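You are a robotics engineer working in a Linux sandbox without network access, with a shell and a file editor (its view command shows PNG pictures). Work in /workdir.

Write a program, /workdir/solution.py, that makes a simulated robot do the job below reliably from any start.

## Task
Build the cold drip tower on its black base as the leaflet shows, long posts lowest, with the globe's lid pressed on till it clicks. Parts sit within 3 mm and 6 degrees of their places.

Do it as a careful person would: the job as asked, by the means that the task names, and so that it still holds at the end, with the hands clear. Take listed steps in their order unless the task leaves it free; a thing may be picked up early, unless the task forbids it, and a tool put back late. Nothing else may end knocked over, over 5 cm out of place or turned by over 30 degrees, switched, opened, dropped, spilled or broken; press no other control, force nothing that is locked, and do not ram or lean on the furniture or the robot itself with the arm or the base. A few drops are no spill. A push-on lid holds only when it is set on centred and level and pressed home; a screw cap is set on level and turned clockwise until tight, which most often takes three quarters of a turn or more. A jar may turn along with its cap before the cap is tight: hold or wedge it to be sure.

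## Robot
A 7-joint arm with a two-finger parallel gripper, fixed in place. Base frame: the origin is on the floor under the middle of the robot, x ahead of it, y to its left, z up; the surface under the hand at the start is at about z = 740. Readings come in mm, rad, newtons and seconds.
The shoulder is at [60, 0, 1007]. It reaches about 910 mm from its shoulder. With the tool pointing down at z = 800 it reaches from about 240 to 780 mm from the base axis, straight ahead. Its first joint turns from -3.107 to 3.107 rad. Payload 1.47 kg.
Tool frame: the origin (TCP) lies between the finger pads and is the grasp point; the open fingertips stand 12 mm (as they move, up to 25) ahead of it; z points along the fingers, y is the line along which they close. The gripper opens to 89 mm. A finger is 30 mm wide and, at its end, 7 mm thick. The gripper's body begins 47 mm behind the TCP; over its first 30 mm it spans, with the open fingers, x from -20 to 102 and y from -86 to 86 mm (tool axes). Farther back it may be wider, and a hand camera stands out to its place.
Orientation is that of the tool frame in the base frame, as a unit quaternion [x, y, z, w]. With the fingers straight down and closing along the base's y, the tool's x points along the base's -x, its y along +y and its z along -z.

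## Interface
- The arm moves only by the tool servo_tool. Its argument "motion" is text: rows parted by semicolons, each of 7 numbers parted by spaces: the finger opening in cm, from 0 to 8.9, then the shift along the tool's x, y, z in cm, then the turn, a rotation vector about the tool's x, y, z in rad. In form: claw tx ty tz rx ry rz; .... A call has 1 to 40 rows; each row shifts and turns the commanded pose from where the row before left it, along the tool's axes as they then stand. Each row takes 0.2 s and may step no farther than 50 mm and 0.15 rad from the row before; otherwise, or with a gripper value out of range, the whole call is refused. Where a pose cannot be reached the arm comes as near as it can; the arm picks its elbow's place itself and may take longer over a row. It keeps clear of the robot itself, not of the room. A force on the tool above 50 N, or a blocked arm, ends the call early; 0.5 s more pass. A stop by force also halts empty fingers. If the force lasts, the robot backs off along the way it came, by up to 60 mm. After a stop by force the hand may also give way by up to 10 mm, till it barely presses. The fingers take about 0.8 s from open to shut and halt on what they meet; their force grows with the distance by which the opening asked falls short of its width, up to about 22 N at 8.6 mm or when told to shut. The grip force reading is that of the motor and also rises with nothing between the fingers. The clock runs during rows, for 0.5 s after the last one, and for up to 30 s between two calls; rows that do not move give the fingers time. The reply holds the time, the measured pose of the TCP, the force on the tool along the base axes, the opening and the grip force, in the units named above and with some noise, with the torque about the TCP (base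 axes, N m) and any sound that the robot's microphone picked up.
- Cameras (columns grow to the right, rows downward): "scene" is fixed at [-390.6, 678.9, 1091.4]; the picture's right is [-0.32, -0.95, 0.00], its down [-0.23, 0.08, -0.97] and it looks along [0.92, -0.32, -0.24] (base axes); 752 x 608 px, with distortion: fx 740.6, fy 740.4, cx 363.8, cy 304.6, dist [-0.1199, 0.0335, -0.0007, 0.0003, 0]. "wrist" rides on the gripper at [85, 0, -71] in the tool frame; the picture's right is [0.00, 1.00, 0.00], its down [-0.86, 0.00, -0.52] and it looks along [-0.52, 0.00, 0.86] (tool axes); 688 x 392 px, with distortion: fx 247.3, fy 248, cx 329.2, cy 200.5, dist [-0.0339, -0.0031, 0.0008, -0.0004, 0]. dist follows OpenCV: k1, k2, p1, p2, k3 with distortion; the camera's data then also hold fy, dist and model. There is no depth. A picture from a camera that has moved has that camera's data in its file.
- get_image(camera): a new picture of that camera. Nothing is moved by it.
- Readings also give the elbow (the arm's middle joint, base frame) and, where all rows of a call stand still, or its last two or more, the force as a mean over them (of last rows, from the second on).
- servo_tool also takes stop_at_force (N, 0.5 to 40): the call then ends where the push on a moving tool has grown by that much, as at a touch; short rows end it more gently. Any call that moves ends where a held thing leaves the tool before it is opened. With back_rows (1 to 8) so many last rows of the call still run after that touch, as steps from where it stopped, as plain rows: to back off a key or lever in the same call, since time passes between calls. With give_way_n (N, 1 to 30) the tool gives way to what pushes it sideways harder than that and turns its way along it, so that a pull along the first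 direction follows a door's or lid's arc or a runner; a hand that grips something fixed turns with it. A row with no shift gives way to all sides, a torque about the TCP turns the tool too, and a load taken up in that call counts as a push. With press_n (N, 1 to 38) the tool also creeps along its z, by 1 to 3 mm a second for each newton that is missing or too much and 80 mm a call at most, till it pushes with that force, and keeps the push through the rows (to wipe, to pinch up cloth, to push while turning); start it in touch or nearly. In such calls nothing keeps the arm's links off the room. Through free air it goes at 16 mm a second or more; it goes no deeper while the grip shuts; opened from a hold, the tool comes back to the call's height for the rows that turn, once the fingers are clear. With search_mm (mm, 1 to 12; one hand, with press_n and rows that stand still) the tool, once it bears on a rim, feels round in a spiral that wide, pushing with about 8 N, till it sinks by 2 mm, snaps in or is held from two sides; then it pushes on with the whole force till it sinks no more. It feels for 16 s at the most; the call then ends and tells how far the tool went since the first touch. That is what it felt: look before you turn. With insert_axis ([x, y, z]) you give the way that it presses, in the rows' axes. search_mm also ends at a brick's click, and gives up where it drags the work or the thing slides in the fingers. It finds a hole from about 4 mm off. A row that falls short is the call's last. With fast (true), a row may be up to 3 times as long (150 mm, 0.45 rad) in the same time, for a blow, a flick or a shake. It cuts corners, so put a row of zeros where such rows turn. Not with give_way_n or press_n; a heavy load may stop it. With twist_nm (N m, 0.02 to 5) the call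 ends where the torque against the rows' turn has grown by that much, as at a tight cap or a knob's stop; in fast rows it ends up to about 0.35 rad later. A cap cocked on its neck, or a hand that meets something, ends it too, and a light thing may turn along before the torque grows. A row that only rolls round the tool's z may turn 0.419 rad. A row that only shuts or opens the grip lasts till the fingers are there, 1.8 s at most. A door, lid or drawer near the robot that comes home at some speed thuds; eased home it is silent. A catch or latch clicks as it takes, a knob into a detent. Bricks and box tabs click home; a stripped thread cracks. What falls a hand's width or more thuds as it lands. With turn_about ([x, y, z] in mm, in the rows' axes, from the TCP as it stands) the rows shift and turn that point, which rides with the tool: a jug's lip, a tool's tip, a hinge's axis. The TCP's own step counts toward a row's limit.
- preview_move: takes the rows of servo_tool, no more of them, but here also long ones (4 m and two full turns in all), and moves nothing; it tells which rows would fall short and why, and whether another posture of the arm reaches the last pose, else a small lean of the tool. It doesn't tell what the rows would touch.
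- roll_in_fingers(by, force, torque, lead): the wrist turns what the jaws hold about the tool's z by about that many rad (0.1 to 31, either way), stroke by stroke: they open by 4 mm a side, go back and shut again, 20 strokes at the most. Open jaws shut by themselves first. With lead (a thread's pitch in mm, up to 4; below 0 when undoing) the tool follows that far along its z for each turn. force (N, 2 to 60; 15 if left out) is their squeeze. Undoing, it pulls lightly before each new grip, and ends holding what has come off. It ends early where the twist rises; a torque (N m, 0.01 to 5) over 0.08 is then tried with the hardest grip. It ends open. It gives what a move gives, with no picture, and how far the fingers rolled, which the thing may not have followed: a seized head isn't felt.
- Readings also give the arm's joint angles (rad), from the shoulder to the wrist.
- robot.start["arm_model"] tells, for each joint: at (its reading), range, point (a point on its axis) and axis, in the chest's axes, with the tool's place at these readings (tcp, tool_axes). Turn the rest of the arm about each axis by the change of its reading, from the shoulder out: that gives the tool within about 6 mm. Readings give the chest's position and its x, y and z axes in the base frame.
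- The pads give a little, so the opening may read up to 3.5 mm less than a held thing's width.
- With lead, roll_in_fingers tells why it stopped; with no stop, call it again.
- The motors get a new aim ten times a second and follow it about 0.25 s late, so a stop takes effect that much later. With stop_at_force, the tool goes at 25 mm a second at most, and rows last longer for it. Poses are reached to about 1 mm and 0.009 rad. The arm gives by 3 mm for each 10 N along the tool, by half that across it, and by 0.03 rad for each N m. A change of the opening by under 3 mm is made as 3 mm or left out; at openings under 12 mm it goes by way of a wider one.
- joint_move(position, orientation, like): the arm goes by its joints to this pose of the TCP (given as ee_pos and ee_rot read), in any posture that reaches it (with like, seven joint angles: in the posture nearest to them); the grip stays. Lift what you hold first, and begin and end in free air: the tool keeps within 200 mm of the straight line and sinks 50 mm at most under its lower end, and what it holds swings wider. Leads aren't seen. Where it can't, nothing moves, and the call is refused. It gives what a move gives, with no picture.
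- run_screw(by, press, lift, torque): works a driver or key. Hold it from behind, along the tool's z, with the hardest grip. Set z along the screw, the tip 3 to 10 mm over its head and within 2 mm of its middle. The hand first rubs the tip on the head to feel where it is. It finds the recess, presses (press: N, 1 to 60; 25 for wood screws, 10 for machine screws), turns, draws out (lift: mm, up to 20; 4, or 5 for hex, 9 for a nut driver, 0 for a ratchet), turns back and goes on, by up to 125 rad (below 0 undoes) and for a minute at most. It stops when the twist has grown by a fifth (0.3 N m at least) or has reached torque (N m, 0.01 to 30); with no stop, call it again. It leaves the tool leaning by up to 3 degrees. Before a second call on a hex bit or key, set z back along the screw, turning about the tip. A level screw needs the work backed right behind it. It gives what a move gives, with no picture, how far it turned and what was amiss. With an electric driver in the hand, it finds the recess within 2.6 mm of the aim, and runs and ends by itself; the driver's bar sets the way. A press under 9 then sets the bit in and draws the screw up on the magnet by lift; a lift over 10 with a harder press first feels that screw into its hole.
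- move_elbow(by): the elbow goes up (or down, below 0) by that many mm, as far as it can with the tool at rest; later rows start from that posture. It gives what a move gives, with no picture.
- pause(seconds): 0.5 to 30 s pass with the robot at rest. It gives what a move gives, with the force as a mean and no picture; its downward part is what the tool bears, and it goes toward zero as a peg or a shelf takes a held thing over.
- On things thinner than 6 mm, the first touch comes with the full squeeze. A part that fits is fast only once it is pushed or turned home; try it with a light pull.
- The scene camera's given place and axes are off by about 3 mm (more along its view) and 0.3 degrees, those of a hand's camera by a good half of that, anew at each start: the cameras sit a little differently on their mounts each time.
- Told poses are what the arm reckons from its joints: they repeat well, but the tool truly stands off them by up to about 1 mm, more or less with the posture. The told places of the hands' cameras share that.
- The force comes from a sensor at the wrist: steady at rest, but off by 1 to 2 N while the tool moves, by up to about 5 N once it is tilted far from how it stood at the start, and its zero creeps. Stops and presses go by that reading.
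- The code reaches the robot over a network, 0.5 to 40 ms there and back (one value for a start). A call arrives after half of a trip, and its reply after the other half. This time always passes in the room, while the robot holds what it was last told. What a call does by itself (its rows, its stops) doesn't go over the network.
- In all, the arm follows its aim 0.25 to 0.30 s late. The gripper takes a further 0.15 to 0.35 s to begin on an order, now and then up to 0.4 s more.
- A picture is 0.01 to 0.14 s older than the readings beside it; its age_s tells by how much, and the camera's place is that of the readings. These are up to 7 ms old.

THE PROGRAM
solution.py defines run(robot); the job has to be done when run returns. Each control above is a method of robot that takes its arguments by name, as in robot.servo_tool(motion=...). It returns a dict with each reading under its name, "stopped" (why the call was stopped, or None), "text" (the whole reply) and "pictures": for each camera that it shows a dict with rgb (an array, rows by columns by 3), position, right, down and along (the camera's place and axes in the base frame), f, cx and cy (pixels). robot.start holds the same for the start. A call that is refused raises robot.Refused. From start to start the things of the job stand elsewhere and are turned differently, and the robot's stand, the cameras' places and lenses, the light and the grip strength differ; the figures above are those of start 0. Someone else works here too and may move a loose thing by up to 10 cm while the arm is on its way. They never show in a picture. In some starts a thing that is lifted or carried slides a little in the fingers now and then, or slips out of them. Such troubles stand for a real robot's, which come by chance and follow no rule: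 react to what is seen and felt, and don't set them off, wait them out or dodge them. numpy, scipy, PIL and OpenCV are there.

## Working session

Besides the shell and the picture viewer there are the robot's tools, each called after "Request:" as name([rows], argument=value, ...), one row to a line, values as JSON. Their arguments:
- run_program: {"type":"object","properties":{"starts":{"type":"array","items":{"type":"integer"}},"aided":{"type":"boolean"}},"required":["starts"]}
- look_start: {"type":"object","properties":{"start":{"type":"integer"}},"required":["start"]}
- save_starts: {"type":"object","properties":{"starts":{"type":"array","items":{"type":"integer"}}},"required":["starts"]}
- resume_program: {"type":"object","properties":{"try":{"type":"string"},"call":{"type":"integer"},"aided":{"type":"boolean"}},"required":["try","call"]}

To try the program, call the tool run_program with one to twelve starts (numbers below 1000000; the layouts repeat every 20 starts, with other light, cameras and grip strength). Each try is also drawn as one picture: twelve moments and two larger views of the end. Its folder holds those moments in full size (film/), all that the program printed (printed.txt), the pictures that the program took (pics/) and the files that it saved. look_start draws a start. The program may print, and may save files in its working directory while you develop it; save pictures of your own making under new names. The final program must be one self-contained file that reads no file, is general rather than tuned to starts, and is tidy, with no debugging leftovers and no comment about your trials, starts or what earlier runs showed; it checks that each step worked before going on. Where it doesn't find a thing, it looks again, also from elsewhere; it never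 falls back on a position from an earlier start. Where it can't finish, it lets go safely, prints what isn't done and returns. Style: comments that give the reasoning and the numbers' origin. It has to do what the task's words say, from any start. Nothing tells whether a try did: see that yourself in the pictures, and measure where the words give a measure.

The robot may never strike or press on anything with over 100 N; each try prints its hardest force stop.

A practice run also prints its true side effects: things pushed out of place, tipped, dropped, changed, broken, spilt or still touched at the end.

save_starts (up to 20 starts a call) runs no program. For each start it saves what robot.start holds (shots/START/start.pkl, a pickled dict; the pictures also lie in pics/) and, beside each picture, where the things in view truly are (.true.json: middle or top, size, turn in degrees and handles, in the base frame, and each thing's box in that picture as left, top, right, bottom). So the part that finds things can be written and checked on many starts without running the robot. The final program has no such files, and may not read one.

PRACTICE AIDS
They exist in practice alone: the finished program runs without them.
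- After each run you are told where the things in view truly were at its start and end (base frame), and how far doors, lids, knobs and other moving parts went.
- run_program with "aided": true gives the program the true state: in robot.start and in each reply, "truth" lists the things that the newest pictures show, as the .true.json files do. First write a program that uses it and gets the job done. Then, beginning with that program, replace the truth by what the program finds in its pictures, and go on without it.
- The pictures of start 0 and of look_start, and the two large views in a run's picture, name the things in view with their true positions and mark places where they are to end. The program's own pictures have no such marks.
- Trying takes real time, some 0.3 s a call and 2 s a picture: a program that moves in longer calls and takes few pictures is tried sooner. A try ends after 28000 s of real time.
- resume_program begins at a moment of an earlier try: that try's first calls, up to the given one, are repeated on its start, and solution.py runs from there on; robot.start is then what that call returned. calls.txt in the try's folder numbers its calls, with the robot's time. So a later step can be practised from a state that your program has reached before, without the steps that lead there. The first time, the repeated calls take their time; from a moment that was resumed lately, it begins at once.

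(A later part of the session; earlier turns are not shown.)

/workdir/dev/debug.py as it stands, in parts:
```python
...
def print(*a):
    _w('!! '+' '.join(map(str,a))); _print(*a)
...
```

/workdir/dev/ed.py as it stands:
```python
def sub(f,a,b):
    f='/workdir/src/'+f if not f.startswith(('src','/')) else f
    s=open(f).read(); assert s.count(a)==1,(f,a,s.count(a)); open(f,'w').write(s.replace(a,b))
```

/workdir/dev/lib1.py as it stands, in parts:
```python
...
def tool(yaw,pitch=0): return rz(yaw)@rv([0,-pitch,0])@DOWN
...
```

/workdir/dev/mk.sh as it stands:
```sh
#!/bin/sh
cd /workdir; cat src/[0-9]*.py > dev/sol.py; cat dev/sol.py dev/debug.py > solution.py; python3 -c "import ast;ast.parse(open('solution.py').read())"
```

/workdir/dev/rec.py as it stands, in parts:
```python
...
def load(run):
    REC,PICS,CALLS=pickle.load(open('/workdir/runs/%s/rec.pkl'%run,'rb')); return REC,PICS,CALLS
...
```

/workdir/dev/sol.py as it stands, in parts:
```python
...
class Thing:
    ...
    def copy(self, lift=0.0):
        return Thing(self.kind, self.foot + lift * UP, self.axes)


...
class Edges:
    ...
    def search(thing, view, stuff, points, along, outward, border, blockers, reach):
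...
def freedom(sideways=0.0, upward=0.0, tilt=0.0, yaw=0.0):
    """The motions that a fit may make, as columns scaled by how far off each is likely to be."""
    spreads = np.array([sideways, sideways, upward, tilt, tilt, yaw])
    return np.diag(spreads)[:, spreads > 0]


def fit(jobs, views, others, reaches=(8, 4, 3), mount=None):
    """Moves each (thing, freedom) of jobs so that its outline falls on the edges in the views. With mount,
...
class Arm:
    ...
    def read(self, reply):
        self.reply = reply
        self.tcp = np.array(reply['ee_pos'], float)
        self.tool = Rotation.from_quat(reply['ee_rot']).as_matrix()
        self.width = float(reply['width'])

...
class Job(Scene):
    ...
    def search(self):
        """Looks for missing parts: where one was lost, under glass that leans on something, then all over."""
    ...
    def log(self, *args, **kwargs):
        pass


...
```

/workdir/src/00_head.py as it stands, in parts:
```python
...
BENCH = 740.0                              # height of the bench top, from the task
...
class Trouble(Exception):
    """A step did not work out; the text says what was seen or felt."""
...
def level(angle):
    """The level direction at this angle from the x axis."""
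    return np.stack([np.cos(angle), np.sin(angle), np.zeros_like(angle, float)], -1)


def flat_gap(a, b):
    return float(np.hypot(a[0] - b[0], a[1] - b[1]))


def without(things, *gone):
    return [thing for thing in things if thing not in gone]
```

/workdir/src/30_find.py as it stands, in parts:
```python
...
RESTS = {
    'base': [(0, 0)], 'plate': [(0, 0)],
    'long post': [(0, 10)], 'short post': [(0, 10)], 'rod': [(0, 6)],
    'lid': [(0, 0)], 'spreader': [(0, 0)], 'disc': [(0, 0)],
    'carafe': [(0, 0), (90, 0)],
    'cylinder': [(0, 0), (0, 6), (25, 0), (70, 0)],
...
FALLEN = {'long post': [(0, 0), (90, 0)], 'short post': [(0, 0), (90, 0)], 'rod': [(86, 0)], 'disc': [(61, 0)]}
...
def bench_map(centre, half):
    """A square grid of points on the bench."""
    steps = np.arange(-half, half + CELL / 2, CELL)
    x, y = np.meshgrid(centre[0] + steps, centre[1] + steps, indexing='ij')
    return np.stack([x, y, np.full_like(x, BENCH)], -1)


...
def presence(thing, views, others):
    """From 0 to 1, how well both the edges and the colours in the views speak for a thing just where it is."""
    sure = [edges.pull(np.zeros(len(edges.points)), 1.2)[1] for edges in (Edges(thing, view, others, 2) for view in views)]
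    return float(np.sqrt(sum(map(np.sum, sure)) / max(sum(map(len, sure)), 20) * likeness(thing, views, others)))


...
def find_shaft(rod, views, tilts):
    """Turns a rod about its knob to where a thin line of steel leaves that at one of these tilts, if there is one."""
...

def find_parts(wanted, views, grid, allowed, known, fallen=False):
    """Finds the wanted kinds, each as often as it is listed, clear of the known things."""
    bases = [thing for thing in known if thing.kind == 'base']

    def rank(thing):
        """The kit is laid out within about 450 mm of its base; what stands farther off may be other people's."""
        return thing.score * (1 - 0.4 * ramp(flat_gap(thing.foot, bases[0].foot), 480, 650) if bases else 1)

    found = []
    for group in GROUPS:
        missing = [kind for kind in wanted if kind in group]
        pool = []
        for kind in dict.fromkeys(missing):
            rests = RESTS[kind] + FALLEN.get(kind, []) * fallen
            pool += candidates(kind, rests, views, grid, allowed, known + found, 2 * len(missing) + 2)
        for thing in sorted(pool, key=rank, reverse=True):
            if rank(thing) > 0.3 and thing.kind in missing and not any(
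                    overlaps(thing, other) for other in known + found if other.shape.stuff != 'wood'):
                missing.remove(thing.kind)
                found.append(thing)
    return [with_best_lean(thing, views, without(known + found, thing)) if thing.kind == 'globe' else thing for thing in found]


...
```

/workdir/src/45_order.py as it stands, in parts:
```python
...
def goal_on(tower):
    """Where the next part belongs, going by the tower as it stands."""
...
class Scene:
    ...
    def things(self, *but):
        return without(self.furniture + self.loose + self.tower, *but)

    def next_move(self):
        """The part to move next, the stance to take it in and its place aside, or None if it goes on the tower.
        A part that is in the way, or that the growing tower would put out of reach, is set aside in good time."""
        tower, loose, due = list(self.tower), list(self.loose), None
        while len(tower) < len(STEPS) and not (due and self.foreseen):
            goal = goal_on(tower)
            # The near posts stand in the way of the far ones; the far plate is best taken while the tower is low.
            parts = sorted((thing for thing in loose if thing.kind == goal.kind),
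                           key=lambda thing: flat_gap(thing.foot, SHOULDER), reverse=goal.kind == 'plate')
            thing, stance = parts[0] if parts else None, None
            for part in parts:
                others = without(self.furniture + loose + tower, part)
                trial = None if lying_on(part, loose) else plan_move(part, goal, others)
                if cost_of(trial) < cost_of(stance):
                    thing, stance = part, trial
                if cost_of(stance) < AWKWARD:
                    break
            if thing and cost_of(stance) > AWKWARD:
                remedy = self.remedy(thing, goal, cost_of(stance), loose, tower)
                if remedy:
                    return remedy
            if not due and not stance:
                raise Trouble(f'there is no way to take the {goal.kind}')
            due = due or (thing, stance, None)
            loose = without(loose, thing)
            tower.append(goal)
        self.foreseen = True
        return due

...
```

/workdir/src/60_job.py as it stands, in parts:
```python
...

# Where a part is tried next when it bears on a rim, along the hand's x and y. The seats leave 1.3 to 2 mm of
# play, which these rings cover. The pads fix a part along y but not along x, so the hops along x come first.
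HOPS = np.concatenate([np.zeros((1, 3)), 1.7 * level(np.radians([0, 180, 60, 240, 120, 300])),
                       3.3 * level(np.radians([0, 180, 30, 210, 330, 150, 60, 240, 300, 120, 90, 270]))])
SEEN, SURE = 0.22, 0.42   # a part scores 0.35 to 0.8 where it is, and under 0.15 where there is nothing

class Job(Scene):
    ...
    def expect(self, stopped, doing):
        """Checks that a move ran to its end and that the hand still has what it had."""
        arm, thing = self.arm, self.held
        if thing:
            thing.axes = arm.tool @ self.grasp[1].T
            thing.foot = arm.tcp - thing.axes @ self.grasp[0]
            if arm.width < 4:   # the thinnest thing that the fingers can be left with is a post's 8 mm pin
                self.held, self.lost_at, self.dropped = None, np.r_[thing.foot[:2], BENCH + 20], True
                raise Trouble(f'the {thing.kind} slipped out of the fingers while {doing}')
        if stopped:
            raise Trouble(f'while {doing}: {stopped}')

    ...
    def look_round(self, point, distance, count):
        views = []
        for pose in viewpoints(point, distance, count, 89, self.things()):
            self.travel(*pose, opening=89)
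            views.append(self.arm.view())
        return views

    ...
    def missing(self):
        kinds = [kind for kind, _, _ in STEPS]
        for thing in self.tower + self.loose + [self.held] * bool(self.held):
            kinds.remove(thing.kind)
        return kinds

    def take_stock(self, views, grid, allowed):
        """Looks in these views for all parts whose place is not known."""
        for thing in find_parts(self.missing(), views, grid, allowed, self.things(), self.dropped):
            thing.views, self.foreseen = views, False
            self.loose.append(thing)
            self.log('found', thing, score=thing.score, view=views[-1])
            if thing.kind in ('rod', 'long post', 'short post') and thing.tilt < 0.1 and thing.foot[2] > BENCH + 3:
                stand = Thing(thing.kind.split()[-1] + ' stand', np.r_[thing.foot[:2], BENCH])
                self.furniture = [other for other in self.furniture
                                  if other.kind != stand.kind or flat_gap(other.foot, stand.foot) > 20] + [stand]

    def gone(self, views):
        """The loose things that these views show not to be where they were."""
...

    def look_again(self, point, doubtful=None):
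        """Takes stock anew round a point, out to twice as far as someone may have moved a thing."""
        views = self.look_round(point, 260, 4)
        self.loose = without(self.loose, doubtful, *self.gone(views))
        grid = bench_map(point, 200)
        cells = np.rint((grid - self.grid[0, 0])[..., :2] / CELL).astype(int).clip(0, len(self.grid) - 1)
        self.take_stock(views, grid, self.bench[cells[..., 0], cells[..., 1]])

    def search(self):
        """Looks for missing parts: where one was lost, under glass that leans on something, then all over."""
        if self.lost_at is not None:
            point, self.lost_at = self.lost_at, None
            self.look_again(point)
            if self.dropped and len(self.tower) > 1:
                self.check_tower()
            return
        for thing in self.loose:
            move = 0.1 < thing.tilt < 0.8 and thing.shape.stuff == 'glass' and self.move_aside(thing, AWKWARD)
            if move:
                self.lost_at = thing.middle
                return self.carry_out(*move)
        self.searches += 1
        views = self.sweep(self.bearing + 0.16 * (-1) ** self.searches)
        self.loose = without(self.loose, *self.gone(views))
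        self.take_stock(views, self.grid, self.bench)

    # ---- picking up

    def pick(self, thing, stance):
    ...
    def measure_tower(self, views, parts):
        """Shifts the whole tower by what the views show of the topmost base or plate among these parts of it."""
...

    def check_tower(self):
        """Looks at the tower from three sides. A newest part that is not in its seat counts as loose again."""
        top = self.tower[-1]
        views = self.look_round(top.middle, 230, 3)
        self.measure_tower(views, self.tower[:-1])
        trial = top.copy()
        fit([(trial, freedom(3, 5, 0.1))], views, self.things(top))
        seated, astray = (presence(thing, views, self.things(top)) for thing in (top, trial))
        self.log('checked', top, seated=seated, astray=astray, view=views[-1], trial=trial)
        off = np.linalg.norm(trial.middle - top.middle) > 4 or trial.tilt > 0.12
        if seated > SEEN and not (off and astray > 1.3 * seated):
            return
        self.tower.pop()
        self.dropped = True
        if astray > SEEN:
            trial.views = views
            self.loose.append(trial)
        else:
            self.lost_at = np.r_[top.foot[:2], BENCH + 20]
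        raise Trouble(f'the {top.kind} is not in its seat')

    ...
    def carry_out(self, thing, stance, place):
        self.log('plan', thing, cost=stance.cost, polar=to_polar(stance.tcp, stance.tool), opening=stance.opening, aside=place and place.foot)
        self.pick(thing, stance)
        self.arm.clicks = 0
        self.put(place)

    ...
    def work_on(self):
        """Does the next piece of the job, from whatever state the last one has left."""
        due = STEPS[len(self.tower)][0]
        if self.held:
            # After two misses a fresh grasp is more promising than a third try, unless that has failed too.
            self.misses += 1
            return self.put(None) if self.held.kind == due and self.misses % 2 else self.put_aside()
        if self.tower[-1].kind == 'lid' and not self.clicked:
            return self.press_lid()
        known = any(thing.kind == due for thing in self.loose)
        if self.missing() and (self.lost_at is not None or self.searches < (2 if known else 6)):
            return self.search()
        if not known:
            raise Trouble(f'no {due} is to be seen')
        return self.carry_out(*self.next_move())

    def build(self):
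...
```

```bash
cd /workdir; cat > dev/t16.py <<'E'
import sys,re,glob,pickle,numpy as np
from collections import defaultdict
np.set_printoptions(precision=2,suppress=True,linewidth=170)
vec=lambda s:np.array(re.search(r'ERR\[([^\]]*)\]',s).group(1).split(),float)
D=defaultdict(list)
for d in sorted(glob.glob('runs/%s_start*'%sys.argv[1])):
    R,P,C=pickle.load(open(d+'/rec.pkl','rb')); L=open(d+'/log.txt').read().split('\n')
    hand={r['pic']:r['hand'] for r in R}; seen=None
    for a,b in zip(L,L[1:]):
        if ' seen ' in a and 'ERR' in a: seen=vec(a)[:2]@hand[int(a.split()[0])][1][:2,:2]
        if ' hold ' in a and ' tower ' in b and 'TRIAL ERR' in a and 'TRIAL ERR' in b:
            k=a.split(' hold ')[1].split(' slide')[0]; tool=hand[int(a.split()[0])][1]
            if tool[2,2]>-0.9: continue
            h=vec(a.split('TRIAL')[1])[:2]@tool[:2,:2]; t=vec(b.split('TRIAL')[1])[:2]@tool[:2,:2]
            if np.abs(h-t).max()<4: D[k].append(np.r_[seen,h,t,h-t])
for k,v in D.items(): print('%-11s'%k,len(v),'seen,hold,tower,diff',np.mean(v,0),'sd',np.std(v,0)[-2:])
E
python3 dev/t16.py 014
```

```text
carafe      12 seen,hold,tower,diff [-0.35  0.17 -0.26  0.23 -0.2  -0.09 -0.06  0.32] sd [0.62 0.61]
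long post   36 seen,hold,tower,diff [-0.42 -0.07 -0.36  0.01 -0.44 -0.2   0.09  0.22] sd [0.52 0.63]
plate       23 seen,hold,tower,diff [-0.07  0.09  0.13 -0.16 -0.15 -0.29  0.27  0.12] sd [0.59 0.49]
cylinder    13 seen,hold,tower,diff [-0.22 -0.22  0.08 -0.02  0.03 -0.06  0.05  0.03] sd [0.41 0.3 ]
disc        14 seen,hold,tower,diff [-0.85 -0.15 -1.09  0.06 -0.14  0.   -0.95  0.06] sd [0.83 0.46]
spreader    11 seen,hold,tower,diff [-0.31  0.03 -0.16  0.24 -0.19 -0.04  0.03  0.28] sd [0.59 0.48]
short post  33 seen,hold,tower,diff [-0.37 -0.18 -0.21  0.03 -0.06 -0.21 -0.15  0.25] sd [0.48 0.49]
globe       12 seen,hold,tower,diff [-0.75 -0.03 -0.87 -0.01 -0.12 -0.16 -0.75  0.15] sd [0.75 0.5 ]
lid         11 seen,hold,tower,diff [ 0.37 -0.02  0.19  0.04 -0.22  0.07  0.41 -0.02] sd [0.72 0.47]
rod         10 seen,hold,tower,diff [-0.36  0.7  -0.2   0.59 -0.23 -0.18  0.03  0.77] sd [0.52 0.38]
```

```bash
cd /workdir; python3 - <<'E'
import sys; sys.path.insert(0,'dev')
from ed import sub
sub('60_job.py','''# Where a part is tried next when it bears on a rim, along the hand's x and y. The seats leave 1.3 to 2 mm of
# play, which these rings cover. The pads fix a part along y but not along x, so the hops along x come first.
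HOPS = np.concatenate([np.zeros((1, 3)), 1.7 * level(np.radians([0, 180, 60, 240, 120, 300])),
                       3.3 * level(np.radians([0, 180, 30, 210, 330, 150, 60, 240, 300, 120, 90, 270]))])
''','''# Where a part is tried when it bears on a rim, along the hand's x and y. The tightest seats leave about 0.7 mm
# a side, which a honeycomb of 1.1 mm covers. The pads fix a part along y but not along x, so x is searched farther.
HOPS = np.array(sorted((1.1 * np.array([i + j % 2 / 2, 0.866 * j, 0]) for i in range(-4, 5) for j in range(-2, 3)),
                       key=lambda hop: np.hypot(hop[0], 1.5 * hop[1]))[:23])
''')
sub('60_job.py','''            if arm.width < 4:   # the thinnest thing that the fingers can be left with is a post's 8 mm pin
''','''            # The thinnest thing that the fingers can be left with is the rod's 6 mm shaft.
            if arm.width < 2.5 or 'left the tool' in str(stopped):
''')
sub('60_job.py','''        """Looks in these views for all parts whose place is not known."""
        for thing in find_parts(self.missing(), views, grid, allowed, self.things(), self.dropped):
''','''        """Looks in these views for all parts whose place is not known."""
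        for thing in find_parts(self.missing(), views, grid, allowed, self.things(), self.dropped):
''')
sub('60_job.py','''    def look_again(self, point, doubtful=None):
        """Takes stock anew round a point, out to twice as far as someone may have moved a thing."""
        views = self.look_round(point, 260, 4)
        self.loose = without(self.loose, doubtful, *self.gone(views))
''','''    def look_again(self, point, *doubtful):
        """Takes stock anew round a point, out to twice as far as someone may have moved a thing."""
        views = self.look_round(point, 260, 4)
        self.loose = without(self.loose, *doubtful, *self.gone(views))
''')
sub('60_job.py','''        self.take_stock(views, grid, self.bench[cells[..., 0], cells[..., 1]])

    def search(self):
        """Looks for missing parts: where one was lost, under glass that leans on something, then all over."""
        if self.lost_at is not None:
            point, self.lost_at = self.lost_at, None
            self.look_again(point)
            if self.dropped and len(self.tower) > 1:
                self.check_tower()
            return
''','''        self.take_stock(views, grid, self.bench[cells[..., 0], cells[..., 1]])

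    def search_tower(self):
        """A dropped part may have hit the tower, fallen into its seat, or stayed on the base or a plate."""
        views = self.look_round(self.tower[-1].middle, 230, 3)
        goal = goal_on(self.tower)
        if goal.kind in self.missing() and presence(goal, views, self.things()) > SEEN:
            self.tower.append(goal)
        for flat in [thing for thing in self.tower if thing.shape.keyed]:
            grid = bench_map(flat.foot, 100)
            top = flat.foot[2] + flat.shape.height - BENCH
            self.take_stock(views, grid, np.linalg.norm((grid - flat.foot)[..., :2], axis=-1) < flat.shape.radius, top)
        if len(self.tower) > 1:
            self.check_tower(views)

    def search(self):
        """Looks for missing parts: where one was lost, under glass that leans on something, then all over."""
        if self.lost_at is not None:
            point, self.lost_at = self.lost_at, None
            self.look_again(point)
            return self.search_tower() if self.dropped else None
''')
sub('60_job.py','''    def take_stock(self, views, grid, allowed):
        """Looks in these views for all parts whose place is not known."""
        for thing in find_parts(self.missing(), views, grid, allowed, self.things(), self.dropped):
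''','''    def take_stock(self, views, grid, allowed, floor=0.0):
        """Looks in these views for all parts whose place is not known, on the bench or so high over it."""
        for thing in find_parts(self.missing(), views, grid, allowed, self.things(), self.dropped, floor):
''')
sub('60_job.py',"thing.tilt < 0.1 and thing.foot[2] > BENCH + 3:","thing.tilt < 0.1 and 3 < thing.foot[2] - BENCH < 12:")
sub('30_find.py',"def find_parts(wanted, views, grid, allowed, known, fallen=False):","def find_parts(wanted, views, grid, allowed, known, fallen=False, floor=0.0):")
sub('30_find.py',"rests = RESTS[kind] + FALLEN.get(kind, []) * fallen","rests = [(tilt, floor + lift) for tilt, lift in RESTS[kind] + FALLEN.get(kind, []) * fallen]")
sub('60_job.py','''    def check_tower(self):
        """Looks at the tower from three sides. A newest part that is not in its seat counts as loose again."""
        top = self.tower[-1]
        views = self.look_round(top.middle, 230, 3)
        self.measure_tower(views, self.tower[:-1])
        trial = top.copy()
        fit([(trial, freedom(3, 5, 0.1))], views, self.things(top))
''','''    def check_tower(self, views=None):
        """Looks at the tower from three sides. A newest part that is not in its seat counts as loose again."""
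        top = self.tower[-1]
        views = views or self.look_round(top.middle, 230, 3)
        self.measure_tower(views, self.tower[:-1])
        trial = top.copy()
        if top.kind == 'rod':   # lying across the lid it would have its knob in much the same place
            find_shaft(trial, views, np.radians(np.arange(40, 101, 2)))
        fit([(trial, freedom(3, 5, 0.1, 0.03))], views, self.things(top))
''')
sub('45_order.py','''        """The part to move next, the stance to take it in and its place aside, or None if it goes on the tower.
        A part''','''        """The part to move next, the stance to take it in (None if there is none) and its place aside, if any.
        A part''')
sub('45_order.py','''                raise Trouble(f'there is no way to take the {goal.kind}')
''','''                return thing, None, None
''')
sub('60_job.py','''        return self.carry_out(*self.next_move())
''','''        thing, stance, place = self.next_move()
        if stance is None:
            self.look_again(thing.middle, *[other for other in self.loose if flat_gap(other.middle, thing.middle) < 120])
            raise Trouble(f'there is no way to take the {due}')
        return self.carry_out(thing, stance, place)
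''')
E
sh dev/mk.sh; python3 -c "
import sys; sys.path.insert(0,'dev'); from sol import *
print(np.round(HOPS[:,:2],1).tolist())"; python3 dev/t2.py 2>&1 | cut -c1-260
```

```text
[[0.0, 0.0], [-1.1, 0.0], [1.1, 0.0], [-0.6, -1.0], [-0.6, 1.0], [0.6, -1.0], [0.6, 1.0], [-1.6, -1.0], [-1.6, 1.0], [1.6, -1.0], [1.6, 1.0], [-2.2, 0.0], [2.2, 0.0], [0.0, -1.9], [0.0, 1.9], [-1.1, -1.9], [-1.1, 1.9], [1.1, -1.9], [1.1, 1.9], [-2.8, -1.0], [-2.8, 1.0], [2.8, -1.0], [2.8, 1.0]]
100 1.6 9.6 0.5 1 rack 1 [] rod 0.49 dis 0.54 car 0.62 glo 0.62 cyl 0.60
101 1.5 9.4 0.5 1 rack 1 [] rod 0.49 dis 0.59 glo 0.60 car 0.58 cyl 0.55
102 1.5 9.0 0.5 1 rack 1 [] rod 0.52 dis 0.67 car 0.70 glo 0.68 cyl 0.54
103 1.3 8.8 0.4 1 rack 1 ['globe e[ 3.46 -3.62  0.  ] tilt 60/59 yaw 0.0 s0.67', 'rod e[ 0.06 -0.45  0.  ] tilt 0/1 yaw 0.0 s0.44'] rod 0.44 dis 0.63 glo 0.67 car 0.63 cyl 0.52
104 1.4 8.6 0.5 1 rack 1 ['cylinder e[0.3  0.76 0.  ] tilt 0/0 yaw 0.0 s0.42'] rod 0.48 dis 0.45 glo 0.68 car 0.65 cyl 0.42
105 1.4 8.1 0.4 1 rack 1 [] rod 0.47 dis 0.59 glo 0.69 car 0.69 cyl 0.56
106 1.3 5.9 0.4 1 rack 1 [] rod 0.54 dis 0.60 glo 0.73 car 0.64 cyl 0.56
107 1.4 8.5 0.4 1 rack 1 [] rod 0.46 dis 0.47 glo 0.60 car 0.59 cyl 0.55
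108 1.5 8.6 0.4 1 rack 1 [] rod 0.53 dis 0.58 car 0.64 glo 0.64 cyl 0.55
109 1.5 8.1 0.4 1 rack 1 [] rod 0.53 dis 0.46 car 0.66 glo 0.63 cyl 0.53
110 1.4 8.7 0.5 1 rack 1 [] rod 0.47 dis 0.57 glo 0.62 car 0.61 cyl 0.60
111 1.6 9.2 0.5 1 rack 1 [] rod 0.51 dis 0.57 car 0.69 glo 0.66 cyl 0.54
112 1.5 7.6 0.4 1 rack 1 ['MISSING drip spreader'] rod 0.50 dis 0.53 car 0.67 glo 0.60 cyl 0.54
113 1.5 7.8 0.4 1 rack 1 ['cylinder e[ 9.61 -4.25  0.  ] tilt 70/70 yaw 0.0 s0.52', 'rod e[1.47 0.42 0.  ] tilt 0/1 yaw 0.0 s0.43'] rod 0.43 dis 0.56 car 0.62 glo 0.53 cyl 0.52
114 1.4 7.6 0.5 1 rack 1 [] rod 0.52 dis 0.67 car 0.60 glo 0.59 cyl 0.55
115 1.3 8.2 0.4 1 rack 1 [] rod 0.49 dis 0.67 glo 0.68 car 0.66 cyl 0.63
116 1.4 6.9 0.4 1 rack 1 [] rod 0.46 dis 0.51 car 0.65 glo 0.64 cyl 0.55
118 1.3 6.9 0.4 1 rack 1 ['rod e[ 0.29 -2.52  0.  ] tilt 0/1 yaw 0.0 s0.44'] rod 0.44 dis 0.61 car 0.65 glo 0.63 cyl 0.53
119 1.3 7.3 0.4 1 rack 1 [] rod 0.47 dis 0.69 car 0.72 glo 0.69 cyl 0.55
```

```bash
cd /workdir; python3 - <<'E'
import sys; sys.path.insert(0,'dev')
from ed import sub
sub('60_job.py',"presence(goal, views, self.things()) > SEEN:","presence(goal, views, self.things()) > (SEEN + SURE) / 2:")
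E
sh dev/mk.sh
```

```text
(no output)
```

Request:
run_program(starts=[3,12,21,26,27,28,29,30,35,36,37,22], aided=true)

```text
start 3: the program ran to its end; ended at 685 s after 393 calls; force stops 0; side effects: none; picture: runs/015_start3/film.png
truly, at the start (base frame, mm): tower base middle [408.0, 207.0, 754.0], turned -170.0 degrees; small carafe middle [792.0, 85.0, 777.0], turned 23.0 degrees; long post middle [149.0, 510.0, 809.0], turned -45.0 degrees; long post middle [192.0, 552.0, 809.0], turned -45.0 degrees; long post middle [234.0, 595.0, 809.0], turned -45.0 degrees; tower plate middle [291.0, 398.0, 746.0], turned 32.0 degrees; short post middle [192.0, 467.0, 791.0], turned -45.0 degrees; short post middle [234.0, 510.0, 791.0], turned -45.0 degrees; short post middle [276.0, 552.0, 791.0], turned -45.0 degrees; tower plate middle [482.0, 471.0, 746.0], turned 54.0 degrees; grounds cylinder middle [557.0, 295.0, 777.0], turned -103.0 degrees; filter disc middle [500.0, 74.0, 757.0], turned -117.0 degrees; drip spreader middle [588.0, -53.0, 748.0], turned 85.0 degrees; water globe middle [655.0, 54.0, 778.0], turned -31.0 degrees; drip valve rod middle [746.0, 32.0, 794.0], turned -45.0 degrees; globe lid middle [768.0, -24.0, 749.0], turned -120.0 degrees
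truly, at the end (base frame, mm): tower base middle [408.0, 207.0, 754.0], turned -170.0 degrees; small carafe middle [409.0, 208.0, 793.0], turned -6.0 degrees; long post middle [450.0, 243.0, 816.0], turned -95.0 degrees; long post middle [356.0, 226.0, 815.0], turned -105.0 degrees; long post middle [418.0, 153.0, 815.0], turned -95.0 degrees; tower plate middle [409.0, 207.0, 940.0], turned -50.0 degrees; short post middle [451.0, 243.0, 905.0], turned -85.0 degrees; short post middle [356.0, 226.0, 905.0], turned -115.0 degrees; short post middle [418.0, 153.0, 905.0], turned -39.0 degrees; tower plate middle [408.0, 208.0, 858.0], turned 70.0 degrees; grounds cylinder middle [408.0, 208.0, 873.0], turned -103.0 degrees; filter disc middle [409.0, 209.0, 884.0], turned -87.0 degrees; drip spreader middle [408.0, 208.0, 912.0], turned 125.0 degrees; water globe middle [409.0, 207.0, 973.0], turned 41.0 degrees; drip valve rod middle [409.0, 207.0, 1000.0], turned -15.0 degrees; globe lid middle [409.0, 207.0, 1023.0], turned -140.0 degrees
Setback: the globe did not go into its place
The tower is built.

start 12: the program ran to its end; ended at 672 s after 374 calls; force stops 0; side effects: none; picture: runs/015_start12/film.png
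truly, at the start (base frame, mm): tower base middle [421.0, 305.0, 754.0], turned 158.0 degrees; small carafe middle [535.0, 162.0, 777.0], turned -55.0 degrees; long post middle [149.0, 581.0, 809.0], turned -45.0 degrees; long post middle [192.0, 623.0, 809.0], turned -45.0 degrees; long post middle [234.0, 665.0, 809.0], turned -45.0 degrees; tower plate middle [300.0, 479.0, 746.0], turned 142.0 degrees; short post middle [192.0, 538.0, 791.0], turned -45.0 degrees; short post middle [234.0, 581.0, 791.0], turned -45.0 degrees; short post middle [276.0, 623.0, 791.0], turned -45.0 degrees; tower plate middle [511.0, 580.0, 746.0], turned -64.0 degrees; grounds cylinder middle [806.0, 19.0, 777.0], turned -77.0 degrees; filter disc middle [652.0, -10.0, 757.0], turned -146.0 degrees; drip spreader middle [625.0, 87.0, 748.0], turned -37.0 degrees; water globe middle [629.0, 82.0, 790.0], turned -141.0 degrees; drip valve rod middle [746.0, 103.0, 794.0], turned -45.0 degrees; globe lid middle [562.0, 19.0, 749.0], turned 138.0 degrees
truly, at the end (base frame, mm): tower base middle [421.0, 305.0, 754.0], turned 158.0 degrees; small carafe middle [420.0, 304.0, 793.0], turned -37.0 degrees; long post middle [475.0, 313.0, 815.0], turned -86.0 degrees; long post middle [386.0, 348.0, 815.0], turned -86.0 degrees; long post middle [401.0, 253.0, 815.0], turned -106.0 degrees; tower plate middle [421.0, 305.0, 940.0], turned 159.0 degrees; short post middle [476.0, 313.0, 905.0], turned -97.0 degrees; short post middle [386.0, 349.0, 905.0], turned -17.0 degrees; short post middle [401.0, 253.0, 905.0], turned -75.0 degrees; tower plate middle [421.0, 305.0, 858.0], turned -81.0 degrees; grounds cylinder middle [421.0, 305.0, 873.0], turned -38.0 degrees; filter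 disc middle [422.0, 305.0, 884.0], turned -124.0 degrees; drip spreader middle [422.0, 304.0, 912.0], turned -9.0 degrees; water globe middle [421.0, 306.0, 973.0], turned -104.0 degrees; drip valve rod middle [420.0, 305.0, 1001.0], turned -16.0 degrees; globe lid middle [421.0, 305.0, 1024.0], turned 176.0 degrees
Setback: the short post slid 20 mm in the fingers
The tower is built.

start 21: the program ran to its end; ended at 548 s after 298 calls; force stops 0; side effects: none; picture: runs/015_start21/film.png
truly, at the start (base frame, mm): tower base middle [381.0, 323.0, 754.0], turned -21.0 degrees; small carafe middle [645.0, 200.0, 777.0], turned 82.0 degrees; long post middle [78.0, 581.0, 809.0], turned -45.0 degrees; long post middle [121.0, 623.0, 809.0], turned -45.0 degrees; long post middle [163.0, 665.0, 809.0], turned -45.0 degrees; tower plate middle [168.0, 421.0, 746.0], turned 44.0 degrees; short post middle [121.0, 538.0, 791.0], turned -45.0 degrees; short post middle [163.0, 581.0, 791.0], turned -45.0 degrees; short post middle [206.0, 623.0, 791.0], turned -45.0 degrees; tower plate middle [383.0, 657.0, 746.0], turned -25.0 degrees; grounds cylinder middle [555.0, 411.0, 777.0], turned 48.0 degrees; filter disc middle [539.0, 55.0, 757.0], turned 60.0 degrees; drip spreader middle [732.0, 128.0, 748.0], turned -49.0 degrees; water globe middle [580.0, 291.0, 801.0], turned -45.0 degrees; drip valve rod middle [675.0, 103.0, 794.0], turned -45.0 degrees; globe lid middle [478.0, 116.0, 749.0], turned 21.0 degrees
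truly, at the end (base frame, mm): tower base middle [381.0, 323.0, 754.0], turned -21.0 degrees; small carafe middle [381.0, 323.0, 793.0], turned 112.0 degrees; long post middle [401.0, 376.0, 816.0], turned -86.0 degrees; long post middle [327.0, 315.0, 815.0], turned -76.0 degrees; long post middle [417.0, 281.0, 815.0], turned -85.0 degrees; tower plate middle [382.0, 324.0, 940.0], turned -21.0 degrees; short post middle [417.0, 281.0, 905.0], turned -155.0 degrees; short post middle [401.0, 376.0, 905.0], turned -75.0 degrees; short post middle [328.0, 315.0, 905.0], turned -96.0 degrees; tower plate middle [382.0, 324.0, 858.0], turned -141.0 degrees; grounds cylinder middle [381.0, 325.0, 873.0], turned 58.0 degrees; filter disc middle [382.0, 325.0, 884.0], turned 129.0 degrees; drip spreader middle [382.0, 325.0, 912.0], turned 10.0 degrees; water globe middle [382.0, 324.0, 973.0], turned -26.0 degrees; drip valve rod middle [382.0, 324.0, 1000.0], turned -6.0 degrees; globe lid middle [382.0, 324.0, 1023.0], turned 50.0 degrees
Setback: the plate was not where it had been seen
The tower is built.

start 26: the program ran to its end; ended at 595 s after 319 calls; force stops 0; side effects: none; picture: runs/015_start26/film.png
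truly, at the start (base frame, mm): tower base middle [526.0, -2.0, 754.0], turned -94.0 degrees; small carafe middle [589.0, -257.0, 777.0], turned 106.0 degrees; long post middle [466.0, 405.0, 809.0], turned -90.0 degrees; long post middle [526.0, 405.0, 809.0], turned -90.0 degrees; long post middle [586.0, 405.0, 809.0], turned -90.0 degrees; tower plate middle [456.0, 218.0, 746.0], turned -72.0 degrees; short post middle [466.0, 345.0, 791.0], turned -90.0 degrees; short post middle [526.0, 345.0, 791.0], turned -90.0 degrees; short post middle [586.0, 345.0, 791.0], turned -90.0 degrees; tower plate middle [725.0, 179.0, 746.0], turned -17.0 degrees; grounds cylinder middle [665.0, -49.0, 777.0], turned -94.0 degrees; filter disc middle [481.0, -336.0, 757.0], turned -127.0 degrees; drip spreader middle [650.0, -434.0, 748.0], turned 100.0 degrees; water globe middle [349.0, -165.0, 788.0], turned -37.0 degrees; drip valve rod middle [550.0, -355.0, 794.0], turned -90.0 degrees; globe lid middle [376.0, -16.0, 749.0], turned 27.0 degrees
truly, at the end (base frame, mm): tower base middle [526.0, -2.0, 754.0], turned -94.0 degrees; small carafe middle [527.0, -2.0, 793.0], turned 136.0 degrees; long post middle [503.0, 48.0, 815.0], turned -104.0 degrees; long post middle [495.0, -48.0, 815.0], turned -144.0 degrees; long post middle [581.0, -6.0, 815.0], turned -135.0 degrees; tower plate middle [526.0, -2.0, 940.0], turned 146.0 degrees; short post middle [582.0, -6.0, 905.0], turned -135.0 degrees; short post middle [503.0, 48.0, 905.0], turned -174.0 degrees; short post middle [495.0, -48.0, 905.0], turned -85.0 degrees; tower plate middle [526.0, -2.0, 858.0], turned -95.0 degrees; grounds cylinder middle [526.0, -1.0, 873.0], turned -98.0 degrees; filter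 disc middle [526.0, -2.0, 884.0], turned -92.0 degrees; drip spreader middle [526.0, -2.0, 912.0], turned 141.0 degrees; water globe middle [526.0, -2.0, 973.0], turned -12.0 degrees; drip valve rod middle [525.0, -1.0, 1000.0], turned -55.0 degrees; globe lid middle [526.0, -2.0, 1023.0], turned 62.0 degrees
Setback: the spreader slipped out of the fingers while on the way
The tower is built.

start 27: the program ran to its end; ended at 625 s after 328 calls; force stops 0; side effects: none; picture: runs/015_start27/film.png
truly, at the start (base frame, mm): tower base middle [554.0, 434.0, 754.0], turned -6.0 degrees; small carafe middle [665.0, 192.0, 777.0], turned 22.0 degrees; long post middle [185.0, 616.0, 809.0], turned -45.0 degrees; long post middle [227.0, 658.0, 809.0], turned -45.0 degrees; long post middle [269.0, 701.0, 809.0], turned -45.0 degrees; tower plate middle [260.0, 451.0, 746.0], turned -43.0 degrees; short post middle [227.0, 573.0, 791.0], turned -45.0 degrees; short post middle [269.0, 616.0, 791.0], turned -45.0 degrees; short post middle [312.0, 658.0, 791.0], turned -45.0 degrees; tower plate middle [401.0, 601.0, 746.0], turned 41.0 degrees; grounds cylinder middle [372.0, 370.0, 777.0], turned -137.0 degrees; filter disc middle [824.0, 179.0, 757.0], turned 95.0 degrees; drip spreader middle [510.0, 186.0, 748.0], turned 84.0 degrees; water globe middle [687.0, 326.0, 801.0], turned -45.0 degrees; drip valve rod middle [782.0, 138.0, 794.0], turned -45.0 degrees; globe lid middle [581.0, 106.0, 749.0], turned -73.0 degrees
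truly, at the end (base frame, mm): tower base middle [554.0, 434.0, 754.0], turned -6.0 degrees; small carafe middle [554.0, 434.0, 793.0], turned 36.0 degrees; long post middle [559.0, 489.0, 815.0], turned -81.0 degrees; long post middle [503.0, 411.0, 815.0], turned -57.0 degrees; long post middle [598.0, 402.0, 816.0], turned -61.0 degrees; tower plate middle [554.0, 434.0, 940.0], turned -6.0 degrees; short post middle [599.0, 402.0, 905.0], turned -101.0 degrees; short post middle [560.0, 490.0, 905.0], turned -51.0 degrees; short post middle [503.0, 411.0, 905.0], turned -81.0 degrees; tower plate middle [554.0, 434.0, 858.0], turned -6.0 degrees; grounds cylinder middle [554.0, 434.0, 873.0], turned -143.0 degrees; filter disc middle [555.0, 435.0, 884.0], turned 149.0 degrees; drip spreader middle [555.0, 434.0, 912.0], turned 58.0 degrees; water globe middle [554.0, 434.0, 973.0], turned -31.0 degrees; drip valve rod middle [554.0, 435.0, 1001.0], turned -33.0 degrees; globe lid middle [554.0, 434.0, 1024.0], turned 11.0 degrees
Setback: the long post slid 24 mm in the fingers
The tower is built.

start 28: the program ran to its end; ended at 582 s after 323 calls; force stops 0; side effects: none; picture: runs/015_start28/film.png
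truly, at the start (base frame, mm): tower base middle [358.0, 355.0, 754.0], turned -42.0 degrees; small carafe middle [479.0, 55.0, 777.0], turned -87.0 degrees; long post middle [43.0, 616.0, 809.0], turned -45.0 degrees; long post middle [86.0, 658.0, 809.0], turned -45.0 degrees; long post middle [128.0, 701.0, 809.0], turned -45.0 degrees; tower plate middle [140.0, 422.0, 746.0], turned -6.0 degrees; short post middle [86.0, 573.0, 791.0], turned -45.0 degrees; short post middle [128.0, 616.0, 791.0], turned -45.0 degrees; short post middle [170.0, 658.0, 791.0], turned -45.0 degrees; tower plate middle [297.0, 583.0, 746.0], turned 153.0 degrees; grounds cylinder middle [555.0, 154.0, 777.0], turned 151.0 degrees; filter disc middle [419.0, 223.0, 757.0], turned 124.0 degrees; drip spreader middle [589.0, 1.0, 748.0], turned -76.0 degrees; water globe middle [658.0, 265.0, 788.0], turned -157.0 degrees; drip valve rod middle [640.0, 138.0, 794.0], turned -45.0 degrees; globe lid middle [503.0, 516.0, 749.0], turned -57.0 degrees
truly, at the end (base frame, mm): tower base middle [358.0, 355.0, 754.0], turned -42.0 degrees; small carafe middle [358.0, 356.0, 793.0], turned -59.0 degrees; long post middle [395.0, 396.0, 815.0], turned -87.0 degrees; long post middle [304.0, 366.0, 815.0], turned -77.0 degrees; long post middle [376.0, 302.0, 815.0], turned -86.0 degrees; tower plate middle [358.0, 355.0, 940.0], turned -42.0 degrees; short post middle [376.0, 302.0, 905.0], turned -57.0 degrees; short post middle [395.0, 397.0, 905.0], turned -77.0 degrees; short post middle [304.0, 366.0, 905.0], turned -117.0 degrees; tower plate middle [358.0, 355.0, 858.0], turned 78.0 degrees; grounds cylinder middle [358.0, 356.0, 873.0], turned -180.0 degrees; filter disc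 middle [359.0, 356.0, 884.0], turned 130.0 degrees; drip spreader middle [359.0, 356.0, 912.0], turned -7.0 degrees; water globe middle [358.0, 356.0, 973.0], turned -129.0 degrees; drip valve rod middle [358.0, 356.0, 1000.0], turned -6.0 degrees; globe lid middle [358.0, 356.0, 1023.0], turned 42.0 degrees
Setback: the hand met something at the plate
The tower is built.

start 29: the program ran to its end; ended at 596 s after 326 calls; force stops 0; side effects: none; picture: runs/015_start29/film.png
truly, at the start (base frame, mm): tower base middle [489.0, 403.0, 754.0], turned -45.0 degrees; small carafe middle [490.0, 131.0, 777.0], turned -79.0 degrees; long post middle [78.0, 581.0, 809.0], turned -45.0 degrees; long post middle [121.0, 623.0, 809.0], turned -45.0 degrees; long post middle [163.0, 665.0, 809.0], turned -45.0 degrees; tower plate middle [305.0, 284.0, 746.0], turned -152.0 degrees; short post middle [121.0, 538.0, 791.0], turned -45.0 degrees; short post middle [163.0, 581.0, 791.0], turned -45.0 degrees; short post middle [206.0, 623.0, 791.0], turned -45.0 degrees; tower plate middle [356.0, 553.0, 746.0], turned -138.0 degrees; grounds cylinder middle [669.0, 178.0, 777.0], turned 147.0 degrees; filter disc middle [759.0, 121.0, 757.0], turned -178.0 degrees; drip spreader middle [358.0, 137.0, 748.0], turned -32.0 degrees; water globe middle [580.0, 291.0, 801.0], turned -45.0 degrees; drip valve rod middle [675.0, 103.0, 794.0], turned -45.0 degrees; globe lid middle [516.0, 9.0, 749.0], turned -120.0 degrees
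truly, at the end (base frame, mm): tower base middle [489.0, 403.0, 754.0], turned -45.0 degrees; long post middle [436.0, 417.0, 815.0], turned -70.0 degrees; tower plate middle [489.0, 403.0, 940.0], turned -165.0 degrees; short post middle [436.0, 418.0, 905.0], turned -120.0 degrees; short post middle [503.0, 349.0, 905.0], turned -40.0 degrees; tower plate middle [489.0, 403.0, 858.0], turned -165.0 degrees; drip spreader middle [489.0, 404.0, 912.0], turned -6.0 degrees; water globe middle [490.0, 404.0, 973.0], turned -70.0 degrees; drip valve rod middle [490.0, 404.0, 1001.0], turned -10.0 degrees; globe lid middle [490.0, 404.0, 1024.0], turned -135.0 degrees
Setback: the fingers shut to 0 mm at the carafe
The tower is built.

start 30: the program ran to its end; ended at 26 s after 19 calls; force stops 0; side effects: none; picture: runs/015_start30/film.png
truly, at the start (base frame, mm): tower base middle [453.0, 398.0, 754.0], turned -29.0 degrees; small carafe middle [683.0, 212.0, 777.0], turned 59.0 degrees; long post middle [78.0, 581.0, 809.0], turned -45.0 degrees; long post middle [121.0, 623.0, 809.0], turned -45.0 degrees; long post middle [163.0, 665.0, 809.0], turned -45.0 degrees; tower plate middle [151.0, 417.0, 746.0], turned -49.0 degrees; short post middle [121.0, 538.0, 791.0], turned -45.0 degrees; short post middle [163.0, 581.0, 791.0], turned -45.0 degrees; short post middle [206.0, 623.0, 791.0], turned -45.0 degrees; tower plate middle [287.0, 548.0, 746.0], turned 131.0 degrees; grounds cylinder middle [330.0, 271.0, 777.0], turned 141.0 degrees; filter disc middle [478.0, 52.0, 757.0], turned -64.0 degrees; drip spreader middle [535.0, 123.0, 748.0], turned -150.0 degrees; water globe middle [580.0, 291.0, 801.0], turned -45.0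 degrees; drip valve rod middle [675.0, 103.0, 794.0], turned -45.0 degrees; globe lid middle [276.0, 338.0, 749.0], turned 22.0 degrees
truly, at the end (base frame, mm): tower base middle [453.0, 398.0, 754.0], turned -29.0 degrees; small carafe middle [683.0, 212.0, 777.0], turned 59.0 degrees; long post middle [78.0, 581.0, 809.0], turned -45.0 degrees; long post middle [121.0, 623.0, 809.0], turned -45.0 degrees; long post middle [163.0, 665.0, 809.0], turned -45.0 degrees; tower plate middle [151.0, 417.0, 746.0], turned -49.0 degrees; short post middle [121.0, 538.0, 791.0], turned -45.0 degrees; short post middle [163.0, 581.0, 791.0], turned -45.0 degrees; short post middle [206.0, 623.0, 791.0], turned -45.0 degrees; tower plate middle [287.0, 548.0, 746.0], turned 131.0 degrees; grounds cylinder middle [330.0, 271.0, 777.0], turned 141.0 degrees; filter disc middle [478.0, 52.0, 757.0], turned -64.0 degrees; drip spreader middle [535.0, 123.0, 748.0], turned -150.0 degrees; water globe middle [580.0, 291.0, 801.0], turned -45.0 degrees; drip valve rod middle [675.0, 103.0, 794.0], turned -45.0 degrees; globe lid middle [276.0, 338.0, 749.0], turned 22.0 degrees
Setback: while on the way: the arm fell short
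Setback: while on the way: the arm fell short
Setback: while on the way: the arm fell short
Setback: while on the way: the arm fell short
Setback: while on the way: the arm fell short
Setback: while on the way: the arm fell short
Setback: while on the way: the arm fell short
Setback: while on the way: the arm fell short
Setback: while on the way: the arm fell short
The hand could not be drawn back: while on the way: the arm fell short
Not done. Not on the tower: carafe, long post, long post, long post, plate, cylinder, disc, spreader, short post, short post, short post, plate, globe, lid, rod. The lid has not clicked.

start 35: the program ran to its end; ended at 539 s after 297 calls; force stops 0; side effects: none; picture: runs/015_start35/film.png
truly, at the start (base frame, mm): tower base middle [469.0, 47.0, 754.0], turned -5.0 degrees; small carafe middle [511.0, -223.0, 777.0], turned -35.0 degrees; long post middle [416.0, 455.0, 809.0], turned -90.0 degrees; long post middle [476.0, 455.0, 809.0], turned -90.0 degrees; long post middle [536.0, 455.0, 809.0], turned -90.0 degrees; tower plate middle [435.0, 265.0, 746.0], turned 98.0 degrees; short post middle [416.0, 395.0, 791.0], turned -90.0 degrees; short post middle [476.0, 395.0, 791.0], turned -90.0 degrees; short post middle [536.0, 395.0, 791.0], turned -90.0 degrees; tower plate middle [641.0, 254.0, 746.0], turned 98.0 degrees; grounds cylinder middle [311.0, 51.0, 777.0], turned -79.0 degrees; filter disc middle [352.0, -101.0, 757.0], turned 143.0 degrees; drip spreader middle [624.0, -319.0, 748.0], turned 85.0 degrees; water globe middle [633.0, -19.0, 788.0], turned -29.0 degrees; drip valve rod middle [500.0, -305.0, 794.0], turned -90.0 degrees; globe lid middle [659.0, -188.0, 749.0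], turned -170.0 degrees
truly, at the end (base frame, mm): tower base middle [469.0, 47.0, 754.0], turned -5.0 degrees; small carafe middle [470.0, 48.0, 793.0], turned 0.0 degrees; long post middle [474.0, 103.0, 815.0], turned -135.0 degrees; long post middle [419.0, 24.0, 816.0], turned -115.0 degrees; long post middle [515.0, 16.0, 815.0], turned -125.0 degrees; tower plate middle [470.0, 48.0, 940.0], turned 115.0 degrees; short post middle [475.0, 103.0, 905.0], turned -75.0 degrees; short post middle [419.0, 24.0, 905.0], turned -125.0 degrees; short post middle [515.0, 16.0, 905.0], turned -145.0 degrees; tower plate middle [469.0, 48.0, 858.0], turned 115.0 degrees; grounds cylinder middle [470.0, 47.0, 873.0], turned -114.0 degrees; filter disc middle [470.0, 47.0, 884.0], turned 168.0 degrees; drip spreader middle [469.0, 47.0, 912.0], turned 120.0 degrees; water globe middle [469.0, 48.0, 973.0], turned -23.0 degrees; drip valve rod middle [469.0, 48.0, 1000.0], turned -55.0 degrees; globe lid middle [469.0, 48.0, 1023.0], turned -145.0 degrees
The tower is built.

start 36: the program ran to its end; ended at 534 s after 292 calls; force stops 0; side effects: none; picture: runs/015_start36/film.png
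truly, at the start (base frame, mm): tower base middle [480.0, 209.0, 754.0], turned -75.0 degrees; small carafe middle [718.0, 139.0, 777.0], turned -139.0 degrees; long post middle [184.0, 545.0, 809.0], turned -45.0 degrees; long post middle [227.0, 588.0, 809.0], turned -45.0 degrees; long post middle [269.0, 630.0, 809.0], turned -45.0 degrees; tower plate middle [269.0, 328.0, 746.0], turned 1.0 degrees; short post middle [227.0, 503.0, 791.0], turned -45.0 degrees; short post middle [269.0, 545.0, 791.0], turned -45.0 degrees; short post middle [312.0, 588.0, 791.0], turned -45.0 degrees; tower plate middle [458.0, 564.0, 746.0], turned -49.0 degrees; grounds cylinder middle [667.0, 74.0, 777.0], turned 44.0 degrees; filter disc middle [721.0, -57.0, 757.0], turned 144.0 degrees; drip spreader middle [574.0, 40.0, 748.0], turned 16.0 degrees; water globe middle [852.0, 4.0, 788.0], turned 65.0 degrees; drip valve rod middle [782.0, 67.0, 794.0], turned -45.0 degrees; globe lid middle [796.0, 203.0, 749.0], turned 104.0 degrees
truly, at the end (base frame, mm): tower base middle [480.0, 209.0, 754.0], turned -75.0 degrees; small carafe middle [479.0, 209.0, 793.0], turned -123.0 degrees; long post middle [533.0, 224.0, 815.0], turned -99.0 degrees; long post middle [441.0, 248.0, 815.0], turned -79.0 degrees; long post middle [466.0, 156.0, 815.0], turned -110.0 degrees; tower plate middle [480.0, 209.0, 940.0], turned -75.0 degrees; short post middle [533.0, 224.0, 905.0], turned -89.0 degrees; short post middle [441.0, 248.0, 905.0], turned -139.0 degrees; short post middle [466.0, 156.0, 905.0], turned -60.0 degrees; tower plate middle [480.0, 209.0, 858.0], turned -74.0 degrees; grounds cylinder middle [480.0, 209.0, 873.0], turned 60.0 degrees; filter disc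 middle [481.0, 209.0, 884.0], turned 169.0 degrees; drip spreader middle [480.0, 209.0, 912.0], turned 42.0 degrees; water globe middle [481.0, 210.0, 973.0], turned 80.0 degrees; drip valve rod middle [480.0, 210.0, 1001.0], turned -30.0 degrees; globe lid middle [481.0, 210.0, 1024.0], turned 90.0 degrees
The tower is built.

start 37: the program ran to its end; ended at 674 s after 365 calls; force stops 0; side effects: none; picture: runs/015_start37/film.png
truly, at the start (base frame, mm): tower base middle [538.0, 377.0, 754.0], turned -122.0 degrees; small carafe middle [833.0, 30.0, 777.0], turned 52.0 degrees; long post middle [184.0, 545.0, 809.0], turned -45.0 degrees; long post middle [227.0, 588.0, 809.0], turned -45.0 degrees; long post middle [269.0, 630.0, 809.0], turned -45.0 degrees; tower plate middle [310.0, 326.0, 746.0], turned -32.0 degrees; short post middle [227.0, 503.0, 791.0], turned -45.0 degrees; short post middle [269.0, 545.0, 791.0], turned -45.0 degrees; short post middle [312.0, 588.0, 791.0], turned -45.0 degrees; tower plate middle [453.0, 576.0, 746.0], turned -35.0 degrees; grounds cylinder middle [424.0, 219.0, 777.0], turned -9.0 degrees; filter disc middle [634.0, -41.0, 757.0], turned 65.0 degrees; drip spreader middle [719.0, 180.0, 748.0], turned 8.0 degrees; water globe middle [771.0, 327.0, 778.0], turned 147.0 degrees; drip valve rod middle [782.0, 67.0, 794.0], turned -45.0 degrees; globe lid middle [542.0, 124.0, 749.0], turned 131.0 degrees
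truly, at the end (base frame, mm): tower base middle [538.0, 377.0, 754.0], turned -122.0 degrees; small carafe middle [538.0, 377.0, 793.0], turned 130.0 degrees; long post middle [540.0, 433.0, 815.0], turned -77.0 degrees; long post middle [489.0, 352.0, 815.0], turned -77.0 degrees; long post middle [585.0, 348.0, 815.0], turned -57.0 degrees; tower plate middle [539.0, 378.0, 940.0], turned -2.0 degrees; short post middle [585.0, 348.0, 905.0], turned -128.0 degrees; short post middle [540.0, 433.0, 905.0], turned -47.0 degrees; short post middle [490.0, 352.0, 905.0], turned -77.0 degrees; tower plate middle [538.0, 378.0, 858.0], turned -122.0 degrees; grounds cylinder middle [538.0, 378.0, 873.0], turned 19.0 degrees; filter disc middle [538.0, 378.0, 884.0], turned 103.0 degrees; drip spreader middle [539.0, 378.0, 912.0], turned 76.0 degrees; water globe middle [539.0, 379.0, 973.0], turned 110.0 degrees; drip valve rod middle [538.0, 379.0, 1001.0], turned -17.0 degrees; globe lid middle [538.0, 379.0, 1024.0], turned 119.0 degrees
Setback: the short post was not where it had been seen
Setback: the short post was not where it had been seen
The tower is built.

start 22: the program ran to its end; ended at 539 s after 304 calls; force stops 0; side effects: none; picture: runs/015_start22/film.png
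truly, at the start (base frame, mm): tower base middle [492.0, 409.0, 754.0], turned -57.0 degrees; small carafe middle [805.0, 229.0, 777.0], turned -110.0 degrees; long post middle [149.0, 581.0, 809.0], turned -45.0 degrees; long post middle [192.0, 623.0, 809.0], turned -45.0 degrees; long post middle [234.0, 665.0, 809.0], turned -45.0 degrees; tower plate middle [268.0, 332.0, 746.0], turned 150.0 degrees; short post middle [192.0, 538.0, 791.0], turned -45.0 degrees; short post middle [234.0, 581.0, 791.0], turned -45.0 degrees; short post middle [276.0, 623.0, 791.0], turned -45.0 degrees; tower plate middle [420.0, 625.0, 746.0], turned -39.0 degrees; grounds cylinder middle [572.0, 23.0, 777.0], turned 97.0 degrees; filter disc middle [395.0, 234.0, 757.0], turned -120.0 degrees; drip spreader middle [710.0, 37.0, 748.0], turned 88.0 degrees; water globe middle [658.0, 160.0, 788.0], turned 97.0 degrees; drip valve rod middle [746.0, 103.0, 794.0], turned -45.0 degrees; globe lid middle [496.0, 110.0, 749.0], turned -124.0 degrees
truly, at the end (base frame, mm): tower base middle [492.0, 409.0, 754.0], turned -57.0 degrees; small carafe middle [492.0, 410.0, 793.0], turned -47.0 degrees; long post middle [538.0, 439.0, 815.0], turned -82.0 degrees; long post middle [442.0, 434.0, 815.0], turned -72.0 degrees; long post middle [494.0, 353.0, 815.0], turned -122.0 degrees; tower plate middle [492.0, 409.0, 940.0], turned -177.0 degrees; short post middle [494.0, 354.0, 905.0], turned -63.0 degrees; short post middle [538.0, 439.0, 905.0], turned -72.0 degrees; short post middle [442.0, 434.0, 905.0], turned -122.0 degrees; tower plate middle [492.0, 409.0, 858.0], turned -177.0 degrees; grounds cylinder middle [492.0, 409.0, 873.0], turned 149.0 degrees; filter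 disc middle [493.0, 410.0, 884.0], turned -118.0 degrees; drip spreader middle [492.0, 410.0, 912.0], turned 141.0 degrees; water globe middle [491.0, 409.0, 973.0], turned 130.0 degrees; drip valve rod middle [491.0, 409.0, 1000.0], turned -12.0 degrees; globe lid middle [491.0, 409.0, 1023.0], turned -152.0 degrees
The tower is built.
```

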